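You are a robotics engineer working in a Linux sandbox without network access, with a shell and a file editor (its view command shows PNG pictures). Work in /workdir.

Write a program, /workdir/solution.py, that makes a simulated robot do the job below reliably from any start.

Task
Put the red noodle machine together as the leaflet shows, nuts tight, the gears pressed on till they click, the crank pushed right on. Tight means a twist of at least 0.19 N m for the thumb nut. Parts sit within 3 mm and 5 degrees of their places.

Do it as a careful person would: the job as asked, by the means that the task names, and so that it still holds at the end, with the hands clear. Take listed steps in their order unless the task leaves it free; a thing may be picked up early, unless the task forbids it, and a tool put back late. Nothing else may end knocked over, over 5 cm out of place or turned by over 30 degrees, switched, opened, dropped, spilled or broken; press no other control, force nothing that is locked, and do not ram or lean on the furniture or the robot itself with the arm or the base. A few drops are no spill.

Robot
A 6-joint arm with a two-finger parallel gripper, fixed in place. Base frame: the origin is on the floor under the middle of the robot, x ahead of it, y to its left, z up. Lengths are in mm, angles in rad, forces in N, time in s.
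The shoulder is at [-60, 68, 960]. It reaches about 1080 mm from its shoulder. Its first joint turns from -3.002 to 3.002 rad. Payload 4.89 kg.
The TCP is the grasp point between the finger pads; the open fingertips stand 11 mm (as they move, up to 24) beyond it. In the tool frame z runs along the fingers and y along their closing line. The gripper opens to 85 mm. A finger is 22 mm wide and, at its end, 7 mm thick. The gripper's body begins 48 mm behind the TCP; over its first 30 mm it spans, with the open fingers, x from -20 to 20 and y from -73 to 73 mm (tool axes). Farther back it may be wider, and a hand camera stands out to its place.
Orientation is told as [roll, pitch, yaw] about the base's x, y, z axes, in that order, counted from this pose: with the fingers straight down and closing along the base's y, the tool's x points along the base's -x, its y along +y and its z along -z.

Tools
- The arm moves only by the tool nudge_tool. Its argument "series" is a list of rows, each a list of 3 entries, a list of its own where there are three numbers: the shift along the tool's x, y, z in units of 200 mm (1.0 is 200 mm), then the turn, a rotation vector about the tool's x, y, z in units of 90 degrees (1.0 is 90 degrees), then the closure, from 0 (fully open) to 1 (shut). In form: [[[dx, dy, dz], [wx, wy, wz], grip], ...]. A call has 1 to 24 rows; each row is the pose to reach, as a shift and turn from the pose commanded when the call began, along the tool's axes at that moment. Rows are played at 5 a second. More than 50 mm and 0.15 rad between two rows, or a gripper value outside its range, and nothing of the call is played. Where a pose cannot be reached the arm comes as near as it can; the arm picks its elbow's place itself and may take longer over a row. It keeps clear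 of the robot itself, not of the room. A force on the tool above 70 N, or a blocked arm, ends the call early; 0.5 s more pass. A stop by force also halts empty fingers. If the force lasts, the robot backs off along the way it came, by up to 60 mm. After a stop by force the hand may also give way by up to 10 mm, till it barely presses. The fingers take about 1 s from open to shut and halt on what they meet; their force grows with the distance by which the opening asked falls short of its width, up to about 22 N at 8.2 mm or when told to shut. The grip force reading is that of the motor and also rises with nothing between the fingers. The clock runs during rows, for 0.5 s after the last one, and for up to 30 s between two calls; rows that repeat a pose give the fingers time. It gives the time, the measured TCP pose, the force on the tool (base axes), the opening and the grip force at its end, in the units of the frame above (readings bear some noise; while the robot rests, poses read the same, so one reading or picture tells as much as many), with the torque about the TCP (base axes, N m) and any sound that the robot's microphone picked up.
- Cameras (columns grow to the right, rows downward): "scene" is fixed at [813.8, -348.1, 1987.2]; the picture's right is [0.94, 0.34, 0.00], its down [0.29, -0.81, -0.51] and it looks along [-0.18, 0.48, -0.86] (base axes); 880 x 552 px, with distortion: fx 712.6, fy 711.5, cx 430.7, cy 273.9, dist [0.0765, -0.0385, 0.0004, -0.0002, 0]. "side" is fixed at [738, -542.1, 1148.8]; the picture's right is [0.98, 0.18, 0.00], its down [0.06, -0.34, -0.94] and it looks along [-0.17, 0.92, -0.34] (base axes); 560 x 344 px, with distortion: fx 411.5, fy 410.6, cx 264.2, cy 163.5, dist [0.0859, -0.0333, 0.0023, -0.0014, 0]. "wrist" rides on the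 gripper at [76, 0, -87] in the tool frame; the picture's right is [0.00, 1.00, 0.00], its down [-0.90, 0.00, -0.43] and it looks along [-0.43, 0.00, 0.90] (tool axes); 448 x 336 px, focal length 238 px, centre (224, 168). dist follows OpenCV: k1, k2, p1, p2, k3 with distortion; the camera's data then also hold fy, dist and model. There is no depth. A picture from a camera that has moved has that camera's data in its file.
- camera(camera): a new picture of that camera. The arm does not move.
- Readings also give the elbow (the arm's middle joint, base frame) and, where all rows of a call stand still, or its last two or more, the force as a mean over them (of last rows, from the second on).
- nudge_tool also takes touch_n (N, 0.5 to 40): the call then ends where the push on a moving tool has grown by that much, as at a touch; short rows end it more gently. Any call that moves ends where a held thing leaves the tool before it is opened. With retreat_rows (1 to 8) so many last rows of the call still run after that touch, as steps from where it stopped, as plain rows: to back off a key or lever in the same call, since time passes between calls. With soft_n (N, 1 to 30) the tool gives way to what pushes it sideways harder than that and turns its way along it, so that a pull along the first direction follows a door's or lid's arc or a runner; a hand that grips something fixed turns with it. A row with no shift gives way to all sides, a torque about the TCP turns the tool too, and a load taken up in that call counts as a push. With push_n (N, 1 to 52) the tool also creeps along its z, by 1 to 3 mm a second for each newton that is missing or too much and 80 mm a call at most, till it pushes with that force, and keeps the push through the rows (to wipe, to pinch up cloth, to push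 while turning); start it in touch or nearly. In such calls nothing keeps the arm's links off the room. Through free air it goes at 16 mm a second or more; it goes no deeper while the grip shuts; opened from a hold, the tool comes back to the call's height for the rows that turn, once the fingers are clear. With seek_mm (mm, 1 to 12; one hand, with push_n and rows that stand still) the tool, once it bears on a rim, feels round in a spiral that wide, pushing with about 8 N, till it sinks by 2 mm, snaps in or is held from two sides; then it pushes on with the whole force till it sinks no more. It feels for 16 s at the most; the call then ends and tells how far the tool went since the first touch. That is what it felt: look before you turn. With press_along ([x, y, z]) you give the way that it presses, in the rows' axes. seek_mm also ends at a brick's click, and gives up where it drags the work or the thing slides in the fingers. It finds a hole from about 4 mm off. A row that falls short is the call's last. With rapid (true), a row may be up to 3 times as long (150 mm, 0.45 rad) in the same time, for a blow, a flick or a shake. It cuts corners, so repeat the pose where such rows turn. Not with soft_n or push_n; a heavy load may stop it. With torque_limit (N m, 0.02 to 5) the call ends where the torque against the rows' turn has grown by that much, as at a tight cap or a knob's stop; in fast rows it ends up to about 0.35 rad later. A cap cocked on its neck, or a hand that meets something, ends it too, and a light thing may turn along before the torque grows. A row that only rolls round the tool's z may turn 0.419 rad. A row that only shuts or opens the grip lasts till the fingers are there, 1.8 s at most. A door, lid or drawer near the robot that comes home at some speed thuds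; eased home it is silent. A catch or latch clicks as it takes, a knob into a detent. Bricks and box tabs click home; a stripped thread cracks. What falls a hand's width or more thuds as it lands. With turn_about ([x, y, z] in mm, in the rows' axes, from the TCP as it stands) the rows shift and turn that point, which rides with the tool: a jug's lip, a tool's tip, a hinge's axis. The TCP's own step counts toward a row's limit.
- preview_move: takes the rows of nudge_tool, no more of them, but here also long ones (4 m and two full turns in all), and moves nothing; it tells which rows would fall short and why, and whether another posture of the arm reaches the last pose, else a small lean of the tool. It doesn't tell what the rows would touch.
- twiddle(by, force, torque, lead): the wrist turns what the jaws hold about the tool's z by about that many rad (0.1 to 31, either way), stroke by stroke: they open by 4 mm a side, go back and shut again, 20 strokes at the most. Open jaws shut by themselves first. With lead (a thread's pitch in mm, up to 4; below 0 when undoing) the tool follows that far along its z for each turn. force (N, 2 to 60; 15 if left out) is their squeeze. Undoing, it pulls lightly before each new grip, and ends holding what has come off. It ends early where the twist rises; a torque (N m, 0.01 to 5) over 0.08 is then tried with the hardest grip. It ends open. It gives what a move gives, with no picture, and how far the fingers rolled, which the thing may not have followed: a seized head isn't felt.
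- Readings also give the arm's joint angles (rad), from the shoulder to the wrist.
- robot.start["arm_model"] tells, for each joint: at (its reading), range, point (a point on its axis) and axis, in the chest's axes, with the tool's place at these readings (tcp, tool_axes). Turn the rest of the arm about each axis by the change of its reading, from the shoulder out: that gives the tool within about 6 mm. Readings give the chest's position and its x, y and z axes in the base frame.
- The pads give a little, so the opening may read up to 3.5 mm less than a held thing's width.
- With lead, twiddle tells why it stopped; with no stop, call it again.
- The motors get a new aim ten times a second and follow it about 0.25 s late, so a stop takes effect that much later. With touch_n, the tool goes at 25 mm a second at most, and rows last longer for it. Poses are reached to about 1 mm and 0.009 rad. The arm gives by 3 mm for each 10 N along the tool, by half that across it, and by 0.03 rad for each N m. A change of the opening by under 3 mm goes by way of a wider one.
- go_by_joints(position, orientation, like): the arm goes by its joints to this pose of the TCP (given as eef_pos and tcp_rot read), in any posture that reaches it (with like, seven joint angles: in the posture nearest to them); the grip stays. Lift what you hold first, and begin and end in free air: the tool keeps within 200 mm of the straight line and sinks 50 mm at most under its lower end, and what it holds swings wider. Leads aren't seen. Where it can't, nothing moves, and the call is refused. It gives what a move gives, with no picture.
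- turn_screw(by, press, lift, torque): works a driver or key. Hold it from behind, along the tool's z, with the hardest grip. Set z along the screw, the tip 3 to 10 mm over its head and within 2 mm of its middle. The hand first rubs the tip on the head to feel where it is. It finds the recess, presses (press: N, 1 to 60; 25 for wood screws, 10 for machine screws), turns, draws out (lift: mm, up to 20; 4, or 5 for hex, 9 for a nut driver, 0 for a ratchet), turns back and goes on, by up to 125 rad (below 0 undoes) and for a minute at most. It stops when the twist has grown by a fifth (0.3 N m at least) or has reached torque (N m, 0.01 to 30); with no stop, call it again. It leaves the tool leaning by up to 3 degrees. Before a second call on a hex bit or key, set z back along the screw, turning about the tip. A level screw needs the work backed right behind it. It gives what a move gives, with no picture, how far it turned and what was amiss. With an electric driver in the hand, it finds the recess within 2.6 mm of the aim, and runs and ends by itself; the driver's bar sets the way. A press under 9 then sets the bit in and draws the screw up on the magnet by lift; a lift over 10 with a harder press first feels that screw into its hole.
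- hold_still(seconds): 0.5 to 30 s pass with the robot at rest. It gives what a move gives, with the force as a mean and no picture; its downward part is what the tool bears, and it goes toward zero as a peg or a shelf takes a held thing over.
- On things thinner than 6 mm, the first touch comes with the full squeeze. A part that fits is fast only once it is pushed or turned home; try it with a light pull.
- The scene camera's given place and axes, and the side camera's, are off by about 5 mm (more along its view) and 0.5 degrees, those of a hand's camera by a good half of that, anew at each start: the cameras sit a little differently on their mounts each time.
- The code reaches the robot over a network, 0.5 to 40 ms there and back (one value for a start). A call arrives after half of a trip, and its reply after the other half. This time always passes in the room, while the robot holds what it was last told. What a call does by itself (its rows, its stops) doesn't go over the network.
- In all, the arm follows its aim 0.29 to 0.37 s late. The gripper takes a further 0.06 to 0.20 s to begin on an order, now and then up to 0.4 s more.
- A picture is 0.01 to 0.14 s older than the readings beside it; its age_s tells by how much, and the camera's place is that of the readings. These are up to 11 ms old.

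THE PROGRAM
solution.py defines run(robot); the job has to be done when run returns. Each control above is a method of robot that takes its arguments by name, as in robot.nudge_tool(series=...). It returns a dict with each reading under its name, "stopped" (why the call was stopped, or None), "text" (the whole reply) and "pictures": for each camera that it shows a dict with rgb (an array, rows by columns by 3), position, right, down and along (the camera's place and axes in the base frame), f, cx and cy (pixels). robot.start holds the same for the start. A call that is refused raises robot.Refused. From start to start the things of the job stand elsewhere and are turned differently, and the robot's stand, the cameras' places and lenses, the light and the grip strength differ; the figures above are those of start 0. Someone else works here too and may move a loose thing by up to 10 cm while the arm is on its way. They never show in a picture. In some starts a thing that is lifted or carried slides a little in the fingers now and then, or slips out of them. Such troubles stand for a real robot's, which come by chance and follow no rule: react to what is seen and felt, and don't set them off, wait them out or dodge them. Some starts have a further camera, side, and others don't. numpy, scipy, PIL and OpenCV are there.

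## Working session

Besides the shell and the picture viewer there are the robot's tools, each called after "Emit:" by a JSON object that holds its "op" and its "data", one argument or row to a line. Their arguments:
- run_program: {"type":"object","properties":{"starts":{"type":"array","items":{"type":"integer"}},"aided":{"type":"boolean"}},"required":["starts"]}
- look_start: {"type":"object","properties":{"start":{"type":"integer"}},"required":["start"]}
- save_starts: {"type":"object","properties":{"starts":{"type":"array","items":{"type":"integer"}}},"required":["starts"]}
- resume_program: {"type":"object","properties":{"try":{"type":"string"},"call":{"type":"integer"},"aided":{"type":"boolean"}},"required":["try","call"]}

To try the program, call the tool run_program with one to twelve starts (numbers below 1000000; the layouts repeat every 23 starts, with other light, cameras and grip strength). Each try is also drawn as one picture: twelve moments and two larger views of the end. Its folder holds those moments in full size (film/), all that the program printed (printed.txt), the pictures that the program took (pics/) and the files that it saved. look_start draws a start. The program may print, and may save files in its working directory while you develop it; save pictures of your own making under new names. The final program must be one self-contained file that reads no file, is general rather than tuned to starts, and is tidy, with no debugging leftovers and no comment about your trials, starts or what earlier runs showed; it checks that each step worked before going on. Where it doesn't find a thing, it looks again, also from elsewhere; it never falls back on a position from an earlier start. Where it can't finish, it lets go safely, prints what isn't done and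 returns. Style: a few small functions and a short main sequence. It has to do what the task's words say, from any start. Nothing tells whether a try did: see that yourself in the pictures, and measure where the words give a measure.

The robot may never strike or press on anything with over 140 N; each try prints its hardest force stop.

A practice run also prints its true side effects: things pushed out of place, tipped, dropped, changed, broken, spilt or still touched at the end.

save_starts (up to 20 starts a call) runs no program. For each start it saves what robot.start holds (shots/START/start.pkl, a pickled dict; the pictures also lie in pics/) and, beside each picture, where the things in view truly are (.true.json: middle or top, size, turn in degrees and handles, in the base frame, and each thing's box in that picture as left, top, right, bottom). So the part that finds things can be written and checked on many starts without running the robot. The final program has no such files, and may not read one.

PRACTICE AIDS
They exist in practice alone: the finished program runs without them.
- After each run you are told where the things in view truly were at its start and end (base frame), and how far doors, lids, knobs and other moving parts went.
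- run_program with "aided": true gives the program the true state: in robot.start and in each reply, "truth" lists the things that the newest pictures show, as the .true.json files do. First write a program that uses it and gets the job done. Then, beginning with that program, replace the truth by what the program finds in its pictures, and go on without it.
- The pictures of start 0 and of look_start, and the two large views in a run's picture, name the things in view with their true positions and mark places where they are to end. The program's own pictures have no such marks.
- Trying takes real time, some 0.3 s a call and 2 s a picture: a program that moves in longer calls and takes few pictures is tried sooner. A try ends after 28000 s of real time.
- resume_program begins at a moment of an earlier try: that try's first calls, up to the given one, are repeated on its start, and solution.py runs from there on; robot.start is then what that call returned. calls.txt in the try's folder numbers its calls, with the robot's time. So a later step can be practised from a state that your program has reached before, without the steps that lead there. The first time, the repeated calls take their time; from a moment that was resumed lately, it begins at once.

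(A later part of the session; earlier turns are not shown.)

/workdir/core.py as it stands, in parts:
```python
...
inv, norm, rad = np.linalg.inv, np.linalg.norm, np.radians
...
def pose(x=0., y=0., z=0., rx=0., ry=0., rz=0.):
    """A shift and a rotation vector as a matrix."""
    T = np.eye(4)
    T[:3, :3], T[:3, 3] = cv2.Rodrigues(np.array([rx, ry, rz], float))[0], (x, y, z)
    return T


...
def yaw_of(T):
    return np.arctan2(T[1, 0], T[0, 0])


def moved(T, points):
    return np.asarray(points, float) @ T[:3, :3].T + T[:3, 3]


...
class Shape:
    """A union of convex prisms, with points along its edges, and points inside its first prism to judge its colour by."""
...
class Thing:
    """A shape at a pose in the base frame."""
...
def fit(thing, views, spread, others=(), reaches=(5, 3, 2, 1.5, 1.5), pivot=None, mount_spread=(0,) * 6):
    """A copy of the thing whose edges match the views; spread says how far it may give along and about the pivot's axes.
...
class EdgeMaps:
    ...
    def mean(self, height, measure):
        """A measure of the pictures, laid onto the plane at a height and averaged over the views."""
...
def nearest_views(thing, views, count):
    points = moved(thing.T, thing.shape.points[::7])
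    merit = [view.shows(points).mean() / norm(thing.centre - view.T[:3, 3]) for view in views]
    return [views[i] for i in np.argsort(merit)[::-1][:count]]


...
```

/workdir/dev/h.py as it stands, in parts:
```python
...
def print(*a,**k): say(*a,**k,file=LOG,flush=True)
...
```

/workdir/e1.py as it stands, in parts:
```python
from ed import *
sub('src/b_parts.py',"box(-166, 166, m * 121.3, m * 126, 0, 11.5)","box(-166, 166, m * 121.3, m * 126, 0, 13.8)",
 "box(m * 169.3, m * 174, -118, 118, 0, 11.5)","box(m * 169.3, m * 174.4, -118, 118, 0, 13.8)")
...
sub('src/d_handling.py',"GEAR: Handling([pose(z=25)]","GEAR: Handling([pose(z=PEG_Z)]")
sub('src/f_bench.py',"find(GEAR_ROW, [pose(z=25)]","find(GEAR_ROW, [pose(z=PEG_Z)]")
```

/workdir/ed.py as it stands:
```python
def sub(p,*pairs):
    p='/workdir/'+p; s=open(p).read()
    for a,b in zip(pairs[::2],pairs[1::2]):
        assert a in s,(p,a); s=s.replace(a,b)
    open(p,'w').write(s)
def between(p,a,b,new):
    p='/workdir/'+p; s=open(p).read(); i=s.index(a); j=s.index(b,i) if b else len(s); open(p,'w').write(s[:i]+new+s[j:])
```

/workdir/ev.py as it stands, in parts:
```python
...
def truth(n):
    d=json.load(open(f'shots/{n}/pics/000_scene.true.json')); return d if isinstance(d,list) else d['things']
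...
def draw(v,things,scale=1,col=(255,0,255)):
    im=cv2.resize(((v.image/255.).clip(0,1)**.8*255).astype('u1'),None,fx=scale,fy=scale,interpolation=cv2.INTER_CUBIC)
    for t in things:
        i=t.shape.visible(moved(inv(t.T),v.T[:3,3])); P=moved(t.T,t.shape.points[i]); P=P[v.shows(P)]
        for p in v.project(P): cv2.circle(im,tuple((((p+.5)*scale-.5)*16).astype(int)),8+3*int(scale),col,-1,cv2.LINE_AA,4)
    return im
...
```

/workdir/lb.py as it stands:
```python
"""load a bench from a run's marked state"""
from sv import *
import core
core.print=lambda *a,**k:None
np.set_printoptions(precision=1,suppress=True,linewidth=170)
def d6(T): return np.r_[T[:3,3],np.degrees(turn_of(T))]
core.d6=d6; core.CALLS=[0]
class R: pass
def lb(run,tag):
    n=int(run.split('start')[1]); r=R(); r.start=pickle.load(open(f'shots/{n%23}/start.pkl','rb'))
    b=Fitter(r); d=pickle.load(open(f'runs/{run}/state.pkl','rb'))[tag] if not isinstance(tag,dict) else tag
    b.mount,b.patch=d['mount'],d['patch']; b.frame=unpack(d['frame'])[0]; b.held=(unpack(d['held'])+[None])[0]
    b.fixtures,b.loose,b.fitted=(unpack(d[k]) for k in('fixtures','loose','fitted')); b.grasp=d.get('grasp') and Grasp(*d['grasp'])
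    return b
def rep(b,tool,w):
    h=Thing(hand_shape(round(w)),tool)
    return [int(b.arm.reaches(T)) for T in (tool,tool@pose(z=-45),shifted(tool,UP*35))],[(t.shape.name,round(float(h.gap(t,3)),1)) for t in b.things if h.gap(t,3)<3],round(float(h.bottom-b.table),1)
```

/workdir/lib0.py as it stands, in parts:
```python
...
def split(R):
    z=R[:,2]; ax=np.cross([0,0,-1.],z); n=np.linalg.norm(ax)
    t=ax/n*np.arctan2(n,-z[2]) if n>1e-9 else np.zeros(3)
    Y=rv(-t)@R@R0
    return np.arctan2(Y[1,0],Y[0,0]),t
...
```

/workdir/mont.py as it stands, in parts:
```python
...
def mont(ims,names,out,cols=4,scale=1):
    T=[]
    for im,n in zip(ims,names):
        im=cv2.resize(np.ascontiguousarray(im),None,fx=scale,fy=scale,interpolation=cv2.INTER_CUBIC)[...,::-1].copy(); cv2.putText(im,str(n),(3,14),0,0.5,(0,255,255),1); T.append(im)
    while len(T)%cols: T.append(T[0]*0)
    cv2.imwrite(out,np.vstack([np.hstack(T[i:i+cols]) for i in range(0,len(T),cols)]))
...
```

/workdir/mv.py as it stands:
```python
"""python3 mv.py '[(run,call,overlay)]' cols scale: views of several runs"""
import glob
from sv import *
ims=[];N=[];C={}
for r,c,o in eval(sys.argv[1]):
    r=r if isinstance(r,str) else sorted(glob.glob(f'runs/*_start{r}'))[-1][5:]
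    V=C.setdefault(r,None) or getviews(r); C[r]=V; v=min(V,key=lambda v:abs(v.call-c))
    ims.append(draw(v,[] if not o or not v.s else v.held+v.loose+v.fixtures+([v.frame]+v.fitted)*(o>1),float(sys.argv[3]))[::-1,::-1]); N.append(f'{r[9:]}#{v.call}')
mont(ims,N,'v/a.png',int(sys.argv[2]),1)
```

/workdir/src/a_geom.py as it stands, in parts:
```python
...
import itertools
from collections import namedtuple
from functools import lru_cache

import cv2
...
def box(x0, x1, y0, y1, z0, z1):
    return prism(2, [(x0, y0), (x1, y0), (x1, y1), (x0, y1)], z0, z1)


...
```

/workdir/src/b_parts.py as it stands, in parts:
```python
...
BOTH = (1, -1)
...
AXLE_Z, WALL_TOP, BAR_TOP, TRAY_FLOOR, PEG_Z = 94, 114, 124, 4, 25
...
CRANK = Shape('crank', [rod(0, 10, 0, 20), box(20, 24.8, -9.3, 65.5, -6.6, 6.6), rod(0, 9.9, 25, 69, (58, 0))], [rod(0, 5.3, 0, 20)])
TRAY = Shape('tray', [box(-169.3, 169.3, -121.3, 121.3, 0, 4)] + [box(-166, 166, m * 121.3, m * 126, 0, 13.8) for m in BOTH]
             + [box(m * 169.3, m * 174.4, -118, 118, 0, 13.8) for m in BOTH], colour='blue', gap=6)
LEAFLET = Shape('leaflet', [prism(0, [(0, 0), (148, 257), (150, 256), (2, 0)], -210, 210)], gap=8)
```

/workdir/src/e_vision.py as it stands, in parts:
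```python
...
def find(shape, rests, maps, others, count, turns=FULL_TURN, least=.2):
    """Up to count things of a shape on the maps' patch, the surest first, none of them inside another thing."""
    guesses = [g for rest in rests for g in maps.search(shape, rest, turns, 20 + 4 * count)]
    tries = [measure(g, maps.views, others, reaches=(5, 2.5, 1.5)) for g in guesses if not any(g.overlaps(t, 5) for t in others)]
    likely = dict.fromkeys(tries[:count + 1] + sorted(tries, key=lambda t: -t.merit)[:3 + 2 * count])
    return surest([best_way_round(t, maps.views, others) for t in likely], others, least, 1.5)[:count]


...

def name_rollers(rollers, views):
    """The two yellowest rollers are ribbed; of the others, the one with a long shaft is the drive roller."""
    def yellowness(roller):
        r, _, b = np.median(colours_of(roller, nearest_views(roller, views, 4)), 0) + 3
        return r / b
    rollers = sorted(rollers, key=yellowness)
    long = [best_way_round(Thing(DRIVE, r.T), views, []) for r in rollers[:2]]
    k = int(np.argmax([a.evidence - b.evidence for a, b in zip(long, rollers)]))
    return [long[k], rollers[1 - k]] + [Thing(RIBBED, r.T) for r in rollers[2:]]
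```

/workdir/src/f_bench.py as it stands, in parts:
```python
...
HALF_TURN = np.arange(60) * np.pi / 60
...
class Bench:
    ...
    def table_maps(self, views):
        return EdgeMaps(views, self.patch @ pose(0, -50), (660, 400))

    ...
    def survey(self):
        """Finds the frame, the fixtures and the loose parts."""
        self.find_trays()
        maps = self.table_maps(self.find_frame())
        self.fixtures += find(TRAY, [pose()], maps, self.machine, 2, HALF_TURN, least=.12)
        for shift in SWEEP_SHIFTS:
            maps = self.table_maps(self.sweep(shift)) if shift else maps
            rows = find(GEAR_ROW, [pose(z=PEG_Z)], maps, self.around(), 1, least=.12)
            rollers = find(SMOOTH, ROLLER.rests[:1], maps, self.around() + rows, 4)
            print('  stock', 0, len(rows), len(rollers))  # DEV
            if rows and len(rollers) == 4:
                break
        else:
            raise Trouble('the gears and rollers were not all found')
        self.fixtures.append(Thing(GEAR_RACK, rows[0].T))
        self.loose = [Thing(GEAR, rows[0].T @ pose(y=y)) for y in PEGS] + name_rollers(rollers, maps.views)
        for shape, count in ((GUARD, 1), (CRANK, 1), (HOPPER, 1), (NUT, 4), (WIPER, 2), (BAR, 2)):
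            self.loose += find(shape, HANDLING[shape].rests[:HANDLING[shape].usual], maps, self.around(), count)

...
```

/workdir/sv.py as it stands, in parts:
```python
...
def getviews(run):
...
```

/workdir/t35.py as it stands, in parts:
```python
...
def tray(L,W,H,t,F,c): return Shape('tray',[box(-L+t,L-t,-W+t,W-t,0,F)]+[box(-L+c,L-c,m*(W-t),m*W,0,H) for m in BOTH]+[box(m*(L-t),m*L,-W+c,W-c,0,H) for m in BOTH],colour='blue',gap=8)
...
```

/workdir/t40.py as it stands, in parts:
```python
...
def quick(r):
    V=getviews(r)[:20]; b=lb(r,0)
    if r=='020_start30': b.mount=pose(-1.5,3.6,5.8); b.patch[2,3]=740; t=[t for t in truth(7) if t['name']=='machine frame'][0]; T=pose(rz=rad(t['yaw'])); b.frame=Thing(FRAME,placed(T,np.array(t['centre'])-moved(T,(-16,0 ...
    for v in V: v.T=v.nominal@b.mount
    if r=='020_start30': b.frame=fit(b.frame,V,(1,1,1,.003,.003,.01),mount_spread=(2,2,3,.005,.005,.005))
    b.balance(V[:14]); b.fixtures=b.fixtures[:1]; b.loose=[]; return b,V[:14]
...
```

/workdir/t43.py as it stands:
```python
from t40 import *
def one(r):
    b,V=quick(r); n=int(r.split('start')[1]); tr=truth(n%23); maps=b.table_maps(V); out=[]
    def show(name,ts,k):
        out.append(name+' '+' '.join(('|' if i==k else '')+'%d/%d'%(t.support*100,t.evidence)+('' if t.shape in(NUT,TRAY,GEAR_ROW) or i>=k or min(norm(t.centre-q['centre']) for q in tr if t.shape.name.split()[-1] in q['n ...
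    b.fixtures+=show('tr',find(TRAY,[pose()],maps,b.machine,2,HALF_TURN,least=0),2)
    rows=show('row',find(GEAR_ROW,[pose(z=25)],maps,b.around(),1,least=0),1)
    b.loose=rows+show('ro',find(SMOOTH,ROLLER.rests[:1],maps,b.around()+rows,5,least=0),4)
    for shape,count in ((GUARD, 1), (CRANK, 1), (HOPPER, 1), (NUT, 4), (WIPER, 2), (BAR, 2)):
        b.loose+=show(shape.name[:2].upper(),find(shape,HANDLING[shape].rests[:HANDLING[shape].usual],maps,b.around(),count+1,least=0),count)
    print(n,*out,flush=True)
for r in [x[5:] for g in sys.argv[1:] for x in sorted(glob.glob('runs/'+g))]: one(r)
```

```bash
cd /workdir && export OMP_NUM_THREADS=1 OPENBLAS_NUM_THREADS=1; grep -n 'take thumb\|confirm thumb\|trying\|^==' runs/026_start51/log.txt | sed -n 16,50p; grep -n 'take thumb\|confirm thumb\|trying\|^== 1[01]\|SEARCH' runs/026_start48/log.txt
```

```text
91:== 7 call 290 cpu 182
96:== 7h call 307 cpu 184
103:== 8 call 321 cpu 184
104:   confirm thumb nut [ 0.5  0.5 -0.6] z 4.0 0.62 0.59 [0.  0.2 0. ]
105:  take thumb nut tilt 0 cost 0.00 (25.8, 39.8)
106:   confirm thumb nut [-0.  0.  0.] z 4.0 0.57 0.48 [-0.1  0.1  0. ]
108:== 8h call 339 cpu 187
122:== 9 call 362 cpu 187
123:   confirm thumb nut [ 0.4  0.3 -0.2] z 4.0 0.67 0.62 [-0.1  0.1 -0. ]
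124:  take thumb nut tilt 0 cost 0.00 (25.8, 39.8)
125:   confirm thumb nut [-0.   0.1  0. ] z 4.0 0.53 0.42 [-0.3  0.3  0. ]
127:== 9h call 381 cpu 189
141:== 10 call 404 cpu 190
142:   confirm thumb nut [-0.1  0.3 -0.1] z 0.0 0.42 0.68 [-0.1 -0.2  0. ]
143:  take thumb nut tilt 0 cost 0.13 (25.8, 39.8)
145:the fingers met something at the thumb nut; trying again
146:   confirm thumb nut [0.4 0.3 1.5] z 1.5 0.43 0.69 [-0. -0.  0.]
147:  take thumb nut tilt 1 cost 0.13 (25.8, 39.8)
149:the fingers met something at the thumb nut; trying again
150:   confirm thumb nut [-0.3 -0.6 -1.5] z 0.0 0.62 0.68 [-0.  -0.2  0. ]
151:  take thumb nut tilt 0 cost 0.25 (25.8, 39.8)
152:   confirm thumb nut [-0.1 -0.   0. ] z 0.0 0.57 0.50 [-0.3  0.   0. ]
153:the fingers did not close on the thumb nut; trying again
154:   confirm thumb nut [-1.5  0.2 -0. ] z 0.0 0.67 0.70 [-0. -0.  0.]
155:  take thumb nut tilt 0 cost 0.25 (25.8, 39.8)
156:   confirm thumb nut [-0.  -0.1  0. ] z 0.0 0.62 0.54 [-0.  -0.2  0. ]
157:the fingers did not close on the thumb nut; trying again
158:   confirm thumb nut [ 4.  -2.2 -0. ] z 0.0 0.69 0.74 [ 0.  -0.1  0. ]
159:  take thumb nut tilt 0 cost 0.25 (25.8, 39.8)
160:   confirm thumb nut [-0.1  0.  -0. ] z 0.0 0.62 0.52 [-0.3  0.1  0. ]
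161:the fingers did not close on the thumb nut; trying again
162:   confirm thumb nut [-0.6  1.6 -0. ] z -0.0 0.69 0.69 [-0.  0.  0.]
163:  take thumb nut tilt 0 cost 0.25 (25.8, 39.8)
164:   confirm thumb nut [-0.  -0.1  0. ] z 0.0 0.61 0.51 [-0.1 -0.2  0. ]
166:== 10h call 495 cpu 202
52:the wiper did not go in; trying again
144:   confirm thumb nut [-0.1  0.5  0.5] z 5.1 0.74 0.72 [-0.1  0.   0. ]
145:  take thumb nut tilt 4 cost 0.07 (25.8, 39.8)
146:   confirm thumb nut [-0.  -0.1 -0.4] z 4.6 0.70 0.64 [ 0.1  0.1 -0. ]
167:   confirm thumb nut [ 0.1  0.5 -0.7] z 0.0 0.62 0.66 [-0.3  0.1  0. ]
168:  take thumb nut tilt 0 cost 0.00 (25.8, 39.8)
169:   confirm thumb nut [ 0.3 -0.1  1.1] z 1.2 0.71 0.69 [ 0. -0.  0.]
185:== 10 call 489 cpu 139
186:   confirm thumb nut [ 0.3  0.3 -1.3] z 4.0 0.68 0.59 [-0.1  0.   0. ]
187:  take thumb nut tilt 0 cost 0.00 (25.8, 39.8)
188:   confirm thumb nut [-0.  0.  0.] z 4.0 0.62 0.52 [0. 0. 0.]
190:== 10h call 508 cpu 148
208:== 11 call 534 cpu 148
209:there is no good way to grip the thumb nut; trying again
210:there is no good way to grip the thumb nut; trying again
211:  SEARCH #565 thumb nut None [-184.  151.   11.] up [ 0. -0.  1.] 0.76 149 > 0.70 113
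```

```bash
cd /workdir && export OMP_NUM_THREADS=1 OPENBLAS_NUM_THREADS=1; python3 mv.py "[(51,411,1),(51,411,0),(48,562,1),(48,562,0)]" 2 1.7
```

```text
(no output)
```

View /workdir/v/a.png

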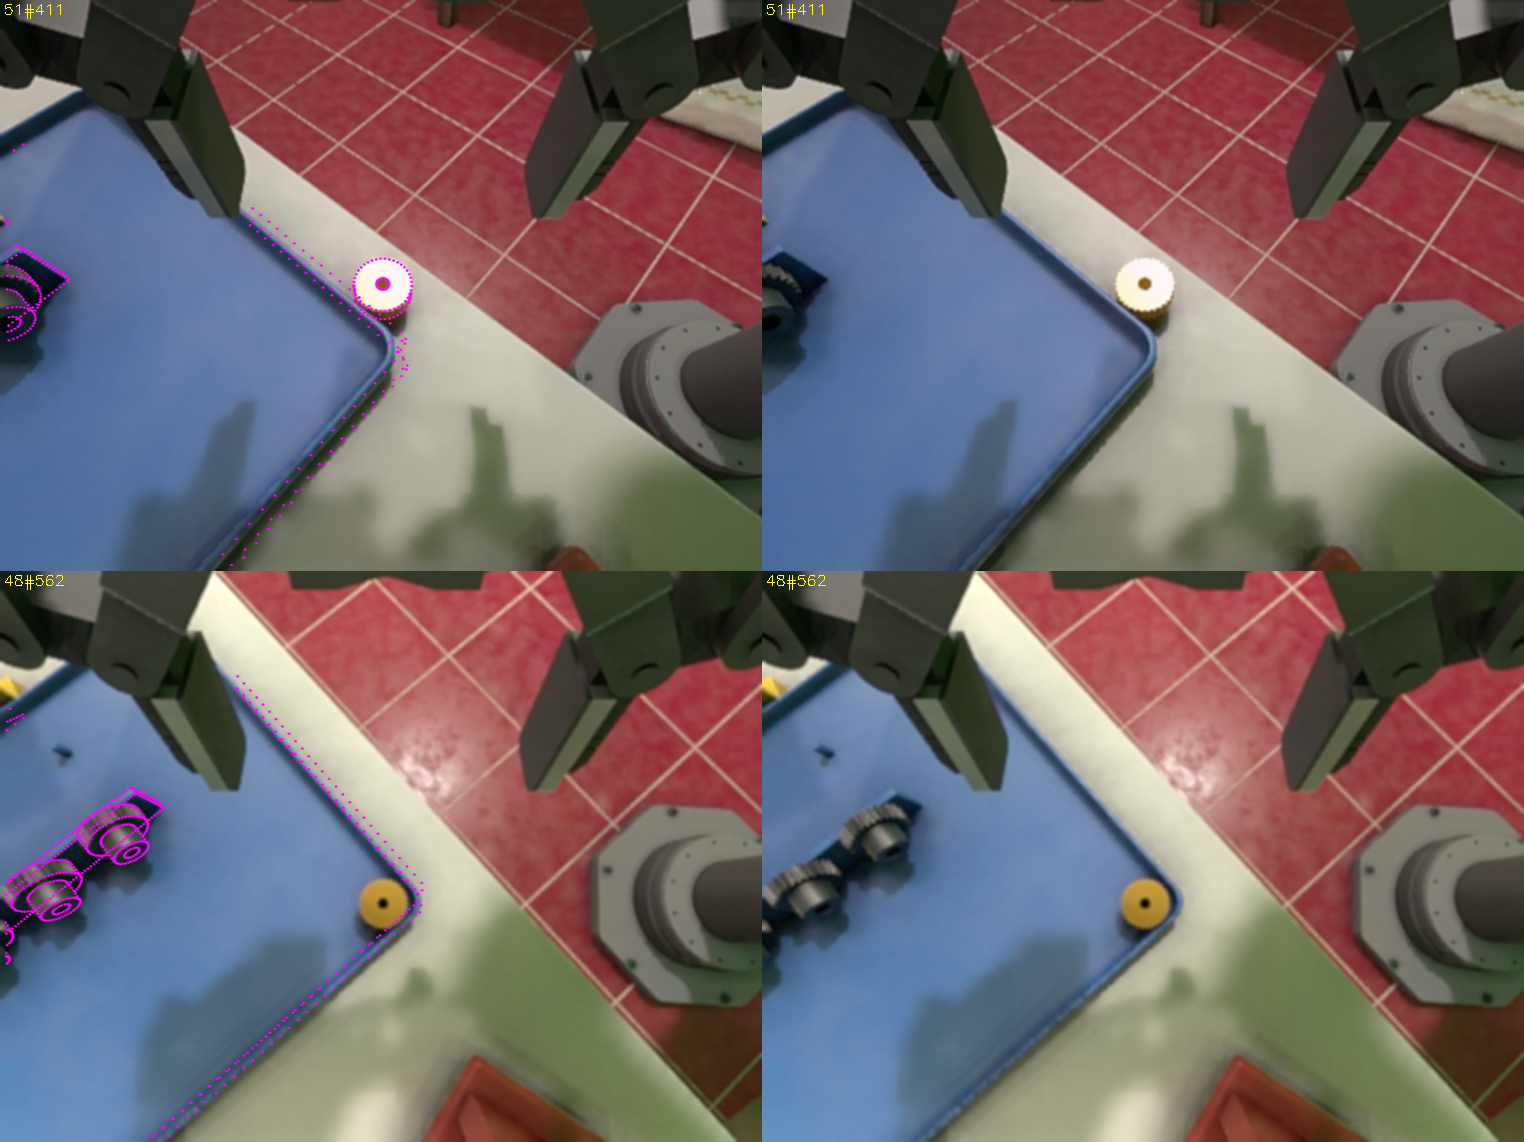

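```bash
cd /workdir && export OMP_NUM_THREADS=1 OPENBLAS_NUM_THREADS=1; cat > t64.py <<'E'
from t40 import *
import copy
def hue(v):
    v=copy.copy(v); v.image=(v.image+5)/(v.image+5).sum(2,keepdims=True)*255; return v
def mk(a,b,h,so):
    c=12
    def ring(a,b,z): return [(a,b-c,z),(a-c/3.4,b-c/3.4,z),(a-c,b,z),(c-a,b,z),(c/3.4-a,b-c/3.4,z),(-a,b-c,z),(-a,c-b,z),(c/3.4-a,c/3.4-b,z),(c-a,-b,z),(a-c,-b,z),(a-c/3.4,c/3.4-b,z),(a,c-b,z)]
    s=Shape('tray',[np.array([ring(a-so,b-so,0),ring(a,b,h)])],gap=6); s.sharp[:]=False; return s
D=[]
for r in sys.argv[1:]:
    b,V=quick(r); A=[v for v in getviews(r)[20:] if v.s and not v.held and v.call<400 and v.tool[2,3]<900]
    for t in [t for t in lb(r,0).fixtures if t.shape is TRAY]:
        T=pose(*t.T[:2,3],b.table,rz=yaw_of(t.T)); near=[v for v in A if norm((v.tool-T)[:2,3])<230]
        vs=nearest_views(t,V,6)+near[::max(1,len(near)//5)][:5]; D.append([T,[hue(v) for v in vs],T,b.machine])
def score(p,upd=False):
    s=mk(*p); e=0; sup=[]
    for d in D:
        t=fit(Thing(s,d[0]),d[1],(5,5,.01,1e-4,1e-4,.02),d[3],reaches=(8,5,3,2,1.5) if upd else (2,1.5)); e+=t.evidence; sup.append(t.support)
        if upd: d[0]=t.T
    return e,np.mean(sup)
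p=np.array([173,125,13.5,0.01]); print(score(p,True)); best=score(p)[0]
for step in (2,1,1,.5):
    for i in range(4):
        for m in (1,-1):
            while True:
                q=p.copy(); q[i]+=m*step
                e=score(q)[0]
                if e>best+2: best,p=e,q
                else: break
    print(p,score(p,True),flush=True); best=score(p)[0]
for d in D: print(d6(inv(d[2])@d[0]).round(1))
s=mk(*p); ims=[]
for d in D[:2]:
    for v in d[1][-3:]: ims.append(draw(v,[Thing(s,d[0])],1.2)[::-1,::-1])
mont(ims,range(9),f'v/{sys.argv[1][-2:]}.png',3,1)
E
(python3 t64.py 026_start48 026_start46 026_start49 > o1.txt &) ; python3 t64.py 026_start51 026_start56 026_start53; sleep 5; cat o1.txt
```

```text
(np.float64(408.7552064064295), np.float64(0.3470643349961768))
[173.  123.   13.5   0. ] (np.float64(1108.8174864749076), np.float64(0.4374038761481556))
[173.  123.   12.5   0. ] (np.float64(1172.5437435052136), np.float64(0.43993646501130007))
[173.  123.   12.5   0. ] (np.float64(1177.995741631259), np.float64(0.4416379674174256))
[173.  122.5  13.   -0.5] (np.float64(1333.0037785832246), np.float64(0.45871511437142026))
[ 4.6 -3.2  0.  -0.   0.   0. ]
[ 5.1  2.5 -0.  -0.  -0.   0. ]
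[ 4.1  2.9 -0.   0.   0.   0.1]
[ 4.9 -2.1 -0.   0.   0.   0. ]
[ 4.2  2.3 -0.  -0.   0.  -0.1]
[-5.   3.1  0.   0.  -0.   0. ]
(np.float64(402.918698951251), np.float64(0.3370690984838876))
[177.  123.   11.5   0. ] (np.float64(1257.0665972515662), np.float64(0.4452279467913107))
[179.  123.   12.5   0. ] (np.float64(1232.2125263355847), np.float64(0.4485373970521001))
[179.  123.   11.5   0. ] (np.float64(1292.3560627909737), np.float64(0.45152994655743356))
[179.  123.   12.   -0.5] (np.float64(1399.1177027176386), np.float64(0.46445865649805906))
[-9.  -2.6  0.  -0.  -0.   0.1]
[10.6 -1.9 -0.  -0.  -0.   0. ]
[-9.2 -3.   0.  -0.   0.   0. ]
[-10.4   2.6  -0.   -0.   -0.    0.3]
[ 5.1 -2.9 -0.   0.   0.   0.1]
[-9.  -3.3  0.  -0.  -0.  -0. ]
```

```bash
cd /workdir && export OMP_NUM_THREADS=1 OPENBLAS_NUM_THREADS=1; sed -i 's/^p=np.array(\[173,125,13.5,0.01\])/p=np.array([169,121,13,0.01])/' t64.py
(python3 t64.py 026_start48 026_start46 026_start49 > o1.txt &) ; python3 t64.py 026_start51 026_start56 026_start53; sleep 5; cat o1.txt
```

```text
(np.float64(1185.3479516863629), np.float64(0.47384286595112496))
[169. 123.  11.   0.] (np.float64(1794.5202554514237), np.float64(0.5588410080011289))
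[169. 123.  12.   0.] (np.float64(1799.0153974234763), np.float64(0.5614096168712086))
[169. 123.  12.   0.] (np.float64(1798.500151010181), np.float64(0.5613819999577753))
[168.5 123.   12.5   0. ] (np.float64(1884.8917703296615), np.float64(0.5747208441107295))
[-0.2 -3.2  0.   0.   0.   0.1]
[-0.1  1.8 -0.  -0.  -0.   0. ]
[-0.6  2.5  0.  -0.  -0.   0.2]
[-0.1 -1.9 -0.   0.   0.   0. ]
[-0.6  2.1 -0.  -0.  -0.  -0.1]
[-0.4  3.   0.   0.   0.   0. ]
(np.float64(1659.5877628083986), np.float64(0.5158592931407138))
[169. 121.  13.   0.] (np.float64(1658.6320344921926), np.float64(0.5156964568780423))
[169. 122.  13.  -1.] (np.float64(2018.256456004418), np.float64(0.5559630129925088))
[169. 122.  13.  -1.] (np.float64(2015.3638606430154), np.float64(0.5556253395973733))
[168.5 122.5  13.   -1. ] (np.float64(2227.219165295332), np.float64(0.5883247598624847))
[ 0.8 -2.7  0.  -0.   0.   0.1]
[-0.2 -1.9 -0.   0.  -0.   0.1]
[ 0.5 -3.1  0.  -0.   0.  -0. ]
[-0.1  2.6 -0.  -0.  -0.   0.2]
[-5.4 -2.6  0.   0.   0.   0. ]
[ 0.7 -3.3  0.  -0.   0.  -0.1]
```

View /workdir/v/51.png

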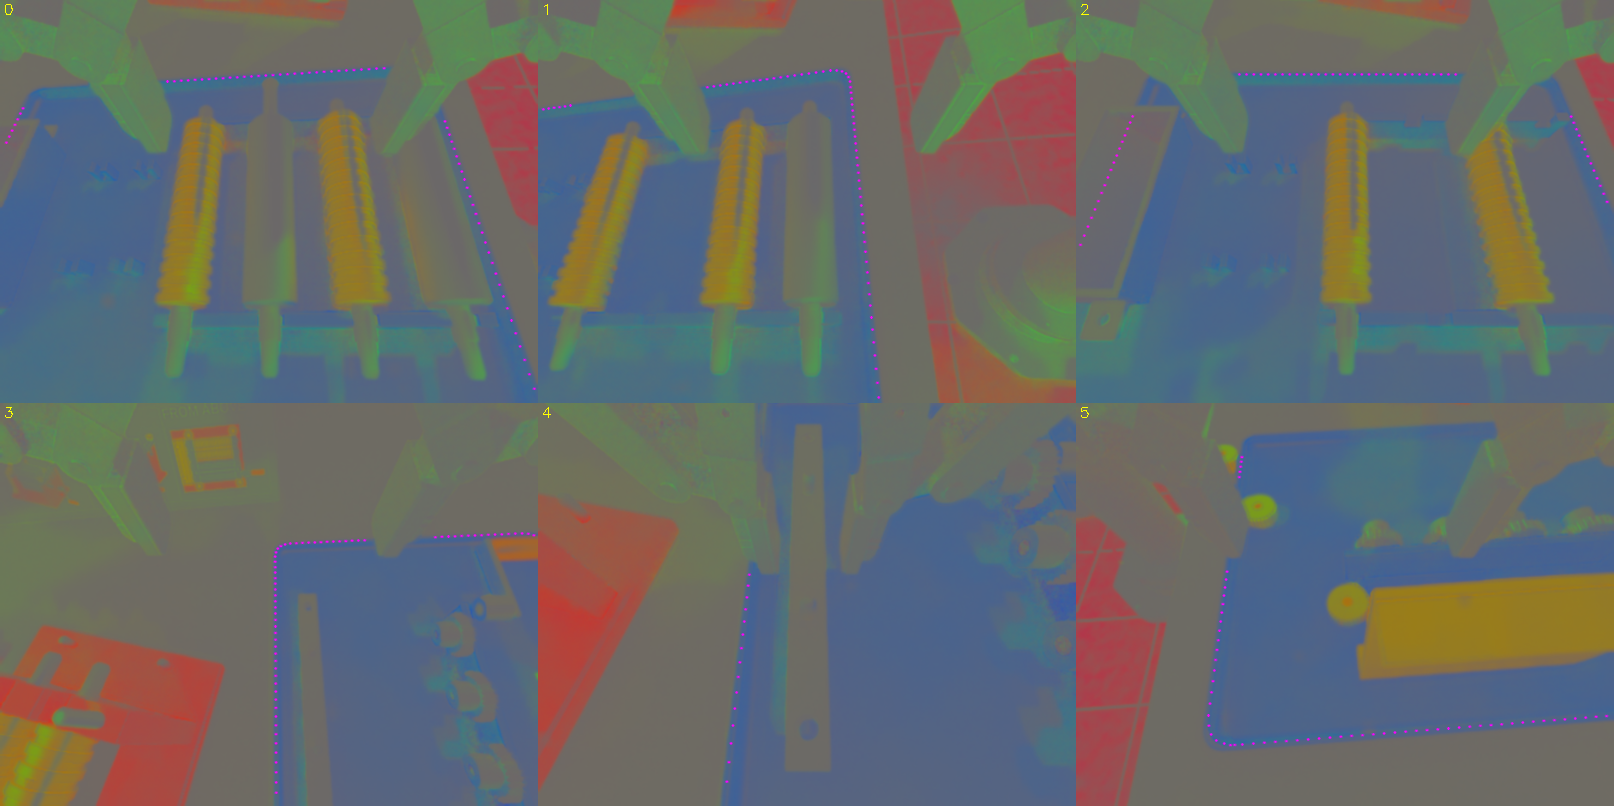

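```bash
cd /workdir && export OMP_NUM_THREADS=1 OPENBLAS_NUM_THREADS=1; python3 - <<'E'
s=open('t64.py').read()
s=s.replace("v.image=(v.image+5)/(v.image+5).sum(2,keepdims=True)*255; return v","v.image=np.clip(v.image[...,2:]-v.image[...,:1],0,30).repeat(3,2)*2; return v")
s=s[:s.index('p=np.array([169')]+'''
for d in D: d[0]=fit(Thing(mk(170,124,13,.01),d[0]),d[1],(5,5,.01,1e-4,1e-4,.02),d[3],reaches=(8,5,3,2,1.5)).T
for a in (168,169,170,171,172,174): print('a',a,[int(score((a,b,13,.01))[0]) for b in (122,123,124,125,126,127)],flush=True)
p=np.array([170,124,13,0.01])
'''+s[s.index('best=score(p)[0]\nfor step'):]
open('t65.py','w').write(s)
E
(python3 t65.py 026_start48 026_start46 026_start49 > o1.txt &) ; python3 t65.py 026_start51 026_start56 026_start53; sleep 5; cat o1.txt
```

```text
a 168 [311, 519, 850, 1268, 819, 326]
a 169 [499, 600, 915, 1422, 934, 416]
a 170 [1198, 1269, 1640, 2158, 1576, 1094]
a 171 [642, 719, 1091, 1534, 937, 462]
a 172 [255, 430, 820, 1300, 742, 287]
a 174 [212, 378, 741, 1214, 653, 202]
[170. 124.  13.   0.] (np.float64(1611.3774591135077), np.float64(0.5363317107904279))
[170. 125.  13.   2.] (np.float64(2460.6229703562676), np.float64(0.6552534524487923))
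[170. 125.  13.   2.] (np.float64(2460.9766592860606), np.float64(0.6553153178363201))
[170. 125.  13.   2.] (np.float64(2461.9082149991305), np.float64(0.6554723578664771))
[-0.3 -3.2  0.  -0.   0.   0. ]
[ 0.4  2.7  0.  -0.   0.   0. ]
[ 0.5  3.1  0.  -0.  -0.   0.1]
[-0.6 -2.8  0.   0.   0.   0.1]
[ 0.1  2.5  0.  -0.   0.  -0.1]
[ 0.2  2.8 -0.  -0.   0.   0. ]
a 168 [603, 956, 1257, 1675, 849, 310]
a 169 [637, 953, 1284, 1746, 1051, 499]
a 170 [1354, 1702, 2034, 2525, 1774, 1176]
a 171 [618, 916, 1261, 1697, 932, 358]
a 172 [345, 573, 911, 1348, 752, 221]
a 174 [359, 728, 1073, 1524, 776, 214]
[170. 124.  13.   2.] (np.float64(2136.280436167367), np.float64(0.5987653015454958))
[170. 125.  13.   2.] (np.float64(2876.302461716667), np.float64(0.688762981456072))
[170. 125.  13.   2.] (np.float64(2876.2578369324856), np.float64(0.6887593573152101))
[170. 125.  13.   2.] (np.float64(2876.390583822788), np.float64(0.6887747186875838))
[-0.2 -3.  -0.   0.  -0.   0.1]
[ 0.5 -1.8  0.  -0.  -0.  -0. ]
[-0.6 -3.  -0.  -0.  -0.   0. ]
[ 0.5  2.5  0.  -0.  -0.   0.1]
[-5.6 -2.6  0.   0.  -0.  -0.1]
[-0.3 -3.   0.  -0.   0.  -0. ]
```

```bash
cd /workdir && export OMP_NUM_THREADS=1 OPENBLAS_NUM_THREADS=1; cat > e2.py <<'E'
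from ed import *
between('src/b_parts.py',"TRAY = Shape(","LEAFLET =","""TRAY = Shape('tray', [box(-166, 166, -121, 121, 0, TRAY_FLOOR)] + [box(-167, 167, m * 121, m * 125, 0, 13.3) for m in BOTH]
             + [box(m * 166, m * 170, -120, 120, 0, 13.3) for m in BOTH], colour='blue', gap=6)
TRAY_OUTLINE = Shape('tray', [np.array([box(-168, 168, -123, 123, 0, 13)[0], box(-170, 170, -125, 125, 0, 13)[1]])], gap=6)
""")
sub('src/e_vision.py',"def name_rollers(",'''def by_outline(tray, views, others, table):
    """Measures a tray flat on the table by its blue outline alone, which its shadow does not touch."""
    views = [copy(view) for view in views]
    for view in views:
        view.image = np.clip(view.image[..., 2:] - view.image[..., :1], 0, 30).repeat(3, 2) * 2
    flat = Thing(TRAY_OUTLINE, pose(*tray.T[:2, 3], table, rz=yaw_of(tray.T)))
    return Thing(TRAY, fit(flat, views, (5, 5, .01, 1e-4, 1e-4, .02), others, reaches=(10, 7, 5, 3, 2, 1.5)).T)


def name_rollers(''')
sub('src/a_geom.py',"from collections import namedtuple\n","from collections import namedtuple\nfrom copy import copy\n")
sub('src/f_bench.py',"""        self.fixtures += find(TRAY, [pose()], maps, self.machine, 2, HALF_TURN, least=.12)
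""","""        trays = find(TRAY, [pose()], maps, self.machine, 2, HALF_TURN, least=.12)
        self.fixtures += [by_outline(tray, maps.views, self.machine, self.table) for tray in trays]
""")
E
python3 e2.py; python3 build.py; cat > t66.py <<'E'
from t40 import *
exec(open('t65.py').read().split('D=[]')[0])
s=mk(170,125,13,2)
for r in [x[5:] for g in sys.argv[1:] for x in sorted(glob.glob('runs/'+g))]:
    b,V=quick(r); A=[v for v in getviews(r)[20:] if v.s and not v.held and v.call<400 and v.tool[2,3]<900]; n=int(r[9:]); maps=b.table_maps(V); o=[]
    for t in find(TRAY,[pose()],maps,b.machine,2,HALF_TURN,least=.12):
        f=by_outline(t,V,b.machine,b.table); near=[v for v in A if norm((v.tool-f.T)[:2,3])<230]
        vs=nearest_views(t,V,6)+near[::max(1,len(near)//5)][:5]
        g=fit(Thing(s,f.T),[hue(v) for v in vs],(5,5,.01,1e-4,1e-4,.02),b.machine,reaches=(8,5,3,2,1.5))
        o.append(f'{t.support:.2f}/{t.evidence:.0f} {d6(inv(g.T)@t.T)[[0,1,5]].round(1)} > {d6(inv(g.T)@f.T)[[0,1,5]].round(1)} {g.support:.2f}')
    print(n,*o,flush=True)
E
(python3 t66.py "026_start4*" "022_start3*" > o1.txt &) ; python3 t66.py "026_start5*"  "022_start4*"; sleep 20; cat o1.txt
```

```text
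50 0.29/252 [ 2.6  2.3 -0.1] > [-0.   0.1 -0.1] 0.66 0.31/199 [2.2 2.3 0. ] > [0.2 0.2 0. ] 0.58
51 0.36/304 [-3.4 -2.2 -0. ] > [-0.  -0.3 -0.1] 0.70 0.32/155 [2.8 1.6 0.4] > [ 0.1  0.1 -0. ] 0.61
52 0.27/248 [2.  1.8 0. ] > [-0.1 -0.1 -0. ] 0.56 0.19/266 [ 2.6  3.1 -0.2] > [-0.1  0.7 -0. ] 0.64
53 0.30/400 [-2.4 -2.3  0.1] > [-0.  -0.1  0. ] 0.67 0.18/366 [-3.1 -2.3  0.1] > [ 0.1  0.1 -0. ] 0.64
54 0.34/345 [-3.5 -3.  -0.1] > [-0.  -0.7 -0. ] 0.64 0.31/260 [-2.7 -2.4  0. ] > [-0.1 -0.5 -0. ] 0.61
55 0.44/365 [ 2.9  2.9 -0.1] > [ 0.1  0.2 -0. ] 0.68 0.31/223 [-2.9 -2.8  0. ] > [-0.1  0.2  0. ] 0.66
56 0.27/339 [ 3.3  2.7 -0.2] > [ 0.2  0.2 -0. ] 0.71 0.19/227 [2.4 2.3 0. ] > [ 0.   0.3 -0. ] 0.61
57 0.27/368 [-2.8 -3.  -0.1] > [-0.2 -0.5 -0.1] 0.61 0.21/255 [ 3.   3.3 -0.1] > [ 0.   0.9 -0. ] 0.57
41 0.32/402 [-2.5 -2.5  0. ] > [-0.1 -0.  -0. ] 0.65 0.22/296 [ 3.1  2.9 -0.2] > [0.1 0.1 0. ] 0.67
42 0.43/340 [-2.2 -2.   0. ] > [-0.3 -0.4  0.1] 0.72 0.27/305 [ 3.2  2.8 -0.2] > [ 0.1  0.2 -0.1] 0.63
43 0.27/351 [-3.  -2.7 -0.1] > [ 0.  -0.4 -0. ] 0.76 0.33/150 [-3.1 -3.  -0.1] > [-0.1 -0.7 -0.1] 0.53
44 0.31/211 [ 3.4  2.5 -0.1] > [ 0.2  0.1 -0.1] 0.56 0.30/211 [2.6 3.1 0. ] > [0.1 0.5 0.1] 0.65
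45 0.38/246 [ 3.4  3.  -0.6] > [-0.1  0.2  0. ] 0.54 0.26/302 [-3.3 -3.1 -0.4] > [-0.3 -0.4 -0.1] 0.70
46 0.30/286 [ 3.5  2.8 -0.3] > [ 0.1  0.3 -0. ] 0.67 0.22/121 [-2.2  1.2 -0.1] > [-0.1 -0.2  0. ] 0.54
47 0.44/399 [-2.6 -2.8 -0. ] > [-0.2 -0.3 -0. ] 0.66 0.24/293 [-3.3 -2.3 -0.1] > [-0.3 -0.2 -0.1] 0.60
48 0.30/358 [ 3.3  2.5 -0.2] > [ 0.   0.1 -0. ] 0.77 0.33/221 [2.2 2.4 0.2] > [0.  0.2 0. ] 0.65
49 0.36/463 [-1.8 -2.   0.1] > [ 0.1 -0.2 -0. ] 0.72 0.31/355 [ 3.2  2.8 -0.1] > [0.2 0.4 0. ] 0.79
30 0.29/359 [ 2.7  2.4 -0. ] > [ 0.3  0.1 -0. ] 0.66 0.14/284 [-3.1 -2.2  0.2] > [0. 0. 0.] 0.64
34 0.25/374 [ 2.8  2.8 -0.1] > [ 0.1  0.3 -0.1] 0.65 0.27/312 [ 3.5  3.1 -0.1] > [ 0.1  0.3 -0. ] 0.68
36 0.29/297 [ 1.8 -1.1  0.1] > [-0.1 -0.2 -0.1] 0.47 0.24/281 [-3.3 -3.8 -0.1] > [-0.2 -0.2  0. ] 0.63
37 0.41/430 [-2.8 -2.8 -0.1] > [ 0.  -0.4 -0.1] 0.71 0.33/311 [ 3.2  2.3 -0. ] > [-0.1  0.5  0. ] 0.68
39 0.29/324 [ 2.9  3.  -0.2] > [-0.   0.5 -0. ] 0.70 0.37/186 [-2.6 -2.3  0. ] > [-0.1 -0.4 -0.1] 0.53
```

```bash
cd /workdir && export OMP_NUM_THREADS=1 OPENBLAS_NUM_THREADS=1; cat > t67.py <<'E'
from t40 import *
for n in range(23):
    R=[t for t in truth(n) if t['name'].endswith(' roller')]; T=pose(*R[-1]['centre'],rz=rad(R[-1]['yaw']))
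    print(n,sorted((moved(inv(T),t['centre']).round().astype(int).tolist()[1::-1]+[t['name'][0]]) for t in R))
E
python3 t67.py; python3 t43.py "026_start49" "026_start47"
```

```text
0 [[-12, 47, 'd'], [-1, 94, 'r'], [0, -47, 's'], [0, 0, 'r']]
1 [[-11, 47, 'd'], [0, -47, 's'], [0, 0, 'r'], [1, 94, 'r']]
2 [[-11, 47, 'd'], [0, -47, 's'], [0, 0, 'r'], [0, 94, 'r']]
3 [[-11, 47, 'd'], [0, -47, 's'], [0, 0, 'r'], [0, 94, 'r']]
4 [[-11, 46, 'd'], [-1, 94, 'r'], [0, -47, 's'], [0, 0, 'r']]
5 [[-12, 47, 'd'], [0, 0, 'r'], [0, 94, 'r'], [1, -47, 's']]
6 [[-13, 47, 'd'], [0, -47, 's'], [0, 0, 'r'], [0, 94, 'r']]
7 [[-12, 46, 'd'], [0, -48, 's'], [0, 0, 'r'], [0, 93, 'r']]
8 [[-11, 47, 'd'], [0, -47, 's'], [0, 0, 'r'], [2, 94, 'r']]
9 [[-12, 47, 'd'], [-1, 94, 'r'], [0, -47, 's'], [0, 0, 'r']]
10 [[-12, 48, 'd'], [0, 0, 'r'], [0, 94, 'r'], [1, -47, 's']]
11 [[-12, 47, 'd'], [0, -47, 's'], [0, 0, 'r'], [0, 94, 'r']]
12 [[-11, 47, 'd'], [0, -47, 's'], [0, 0, 'r'], [0, 94, 'r']]
13 [[-11, 48, 'd'], [0, -47, 's'], [0, 0, 'r'], [1, 94, 'r']]
14 [[-11, 47, 'd'], [0, 0, 'r'], [1, -47, 's'], [1, 94, 'r']]
15 [[-12, 48, 'd'], [0, -47, 's'], [0, 0, 'r'], [0, 94, 'r']]
16 [[-11, 46, 'd'], [0, -47, 's'], [0, 0, 'r'], [0, 93, 'r']]
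17 [[-11, 47, 'd'], [0, -47, 's'], [0, 0, 'r'], [0, 94, 'r']]
18 [[-12, 47, 'd'], [-1, 94, 'r'], [0, -47, 's'], [0, 0, 'r']]
19 [[-12, 47, 'd'], [-1, 93, 'r'], [0, -47, 's'], [0, 0, 'r']]
20 [[-10, 47, 'd'], [0, -47, 's'], [0, 0, 'r'], [1, 93, 'r']]
21 [[-12, 47, 'd'], [-1, 94, 'r'], [0, -47, 's'], [0, 0, 'r']]
22 [[-11, 47, 'd'], [-1, 94, 'r'], [0, -47, 's'], [0, 0, 'r']]
49 tr 36/463 30/355 row 45/622 ro 52/281! 52/249 37/84 37/80 |32/145 GU 68/652 |31/34 CR 57/260 |30/137 HO 48/370 |35/66 TH 79/171 76/159 74/170 57/148 |22/-3 WI 72/429 69/421 BA 60/646 59/608 |15/262
47 tr 43/399 24/293 row 31/290 ro 47/217 46/201! 39/108 37/118 |27/-3 GU 56/346 |6/-7 CR 54/231 |33/87 HO 47/504 |34/50 TH 73/154 66/126 66/100 64/119 |18/-26 WI 69/414 60/353 BA 59/721 17/357! |16/296
```

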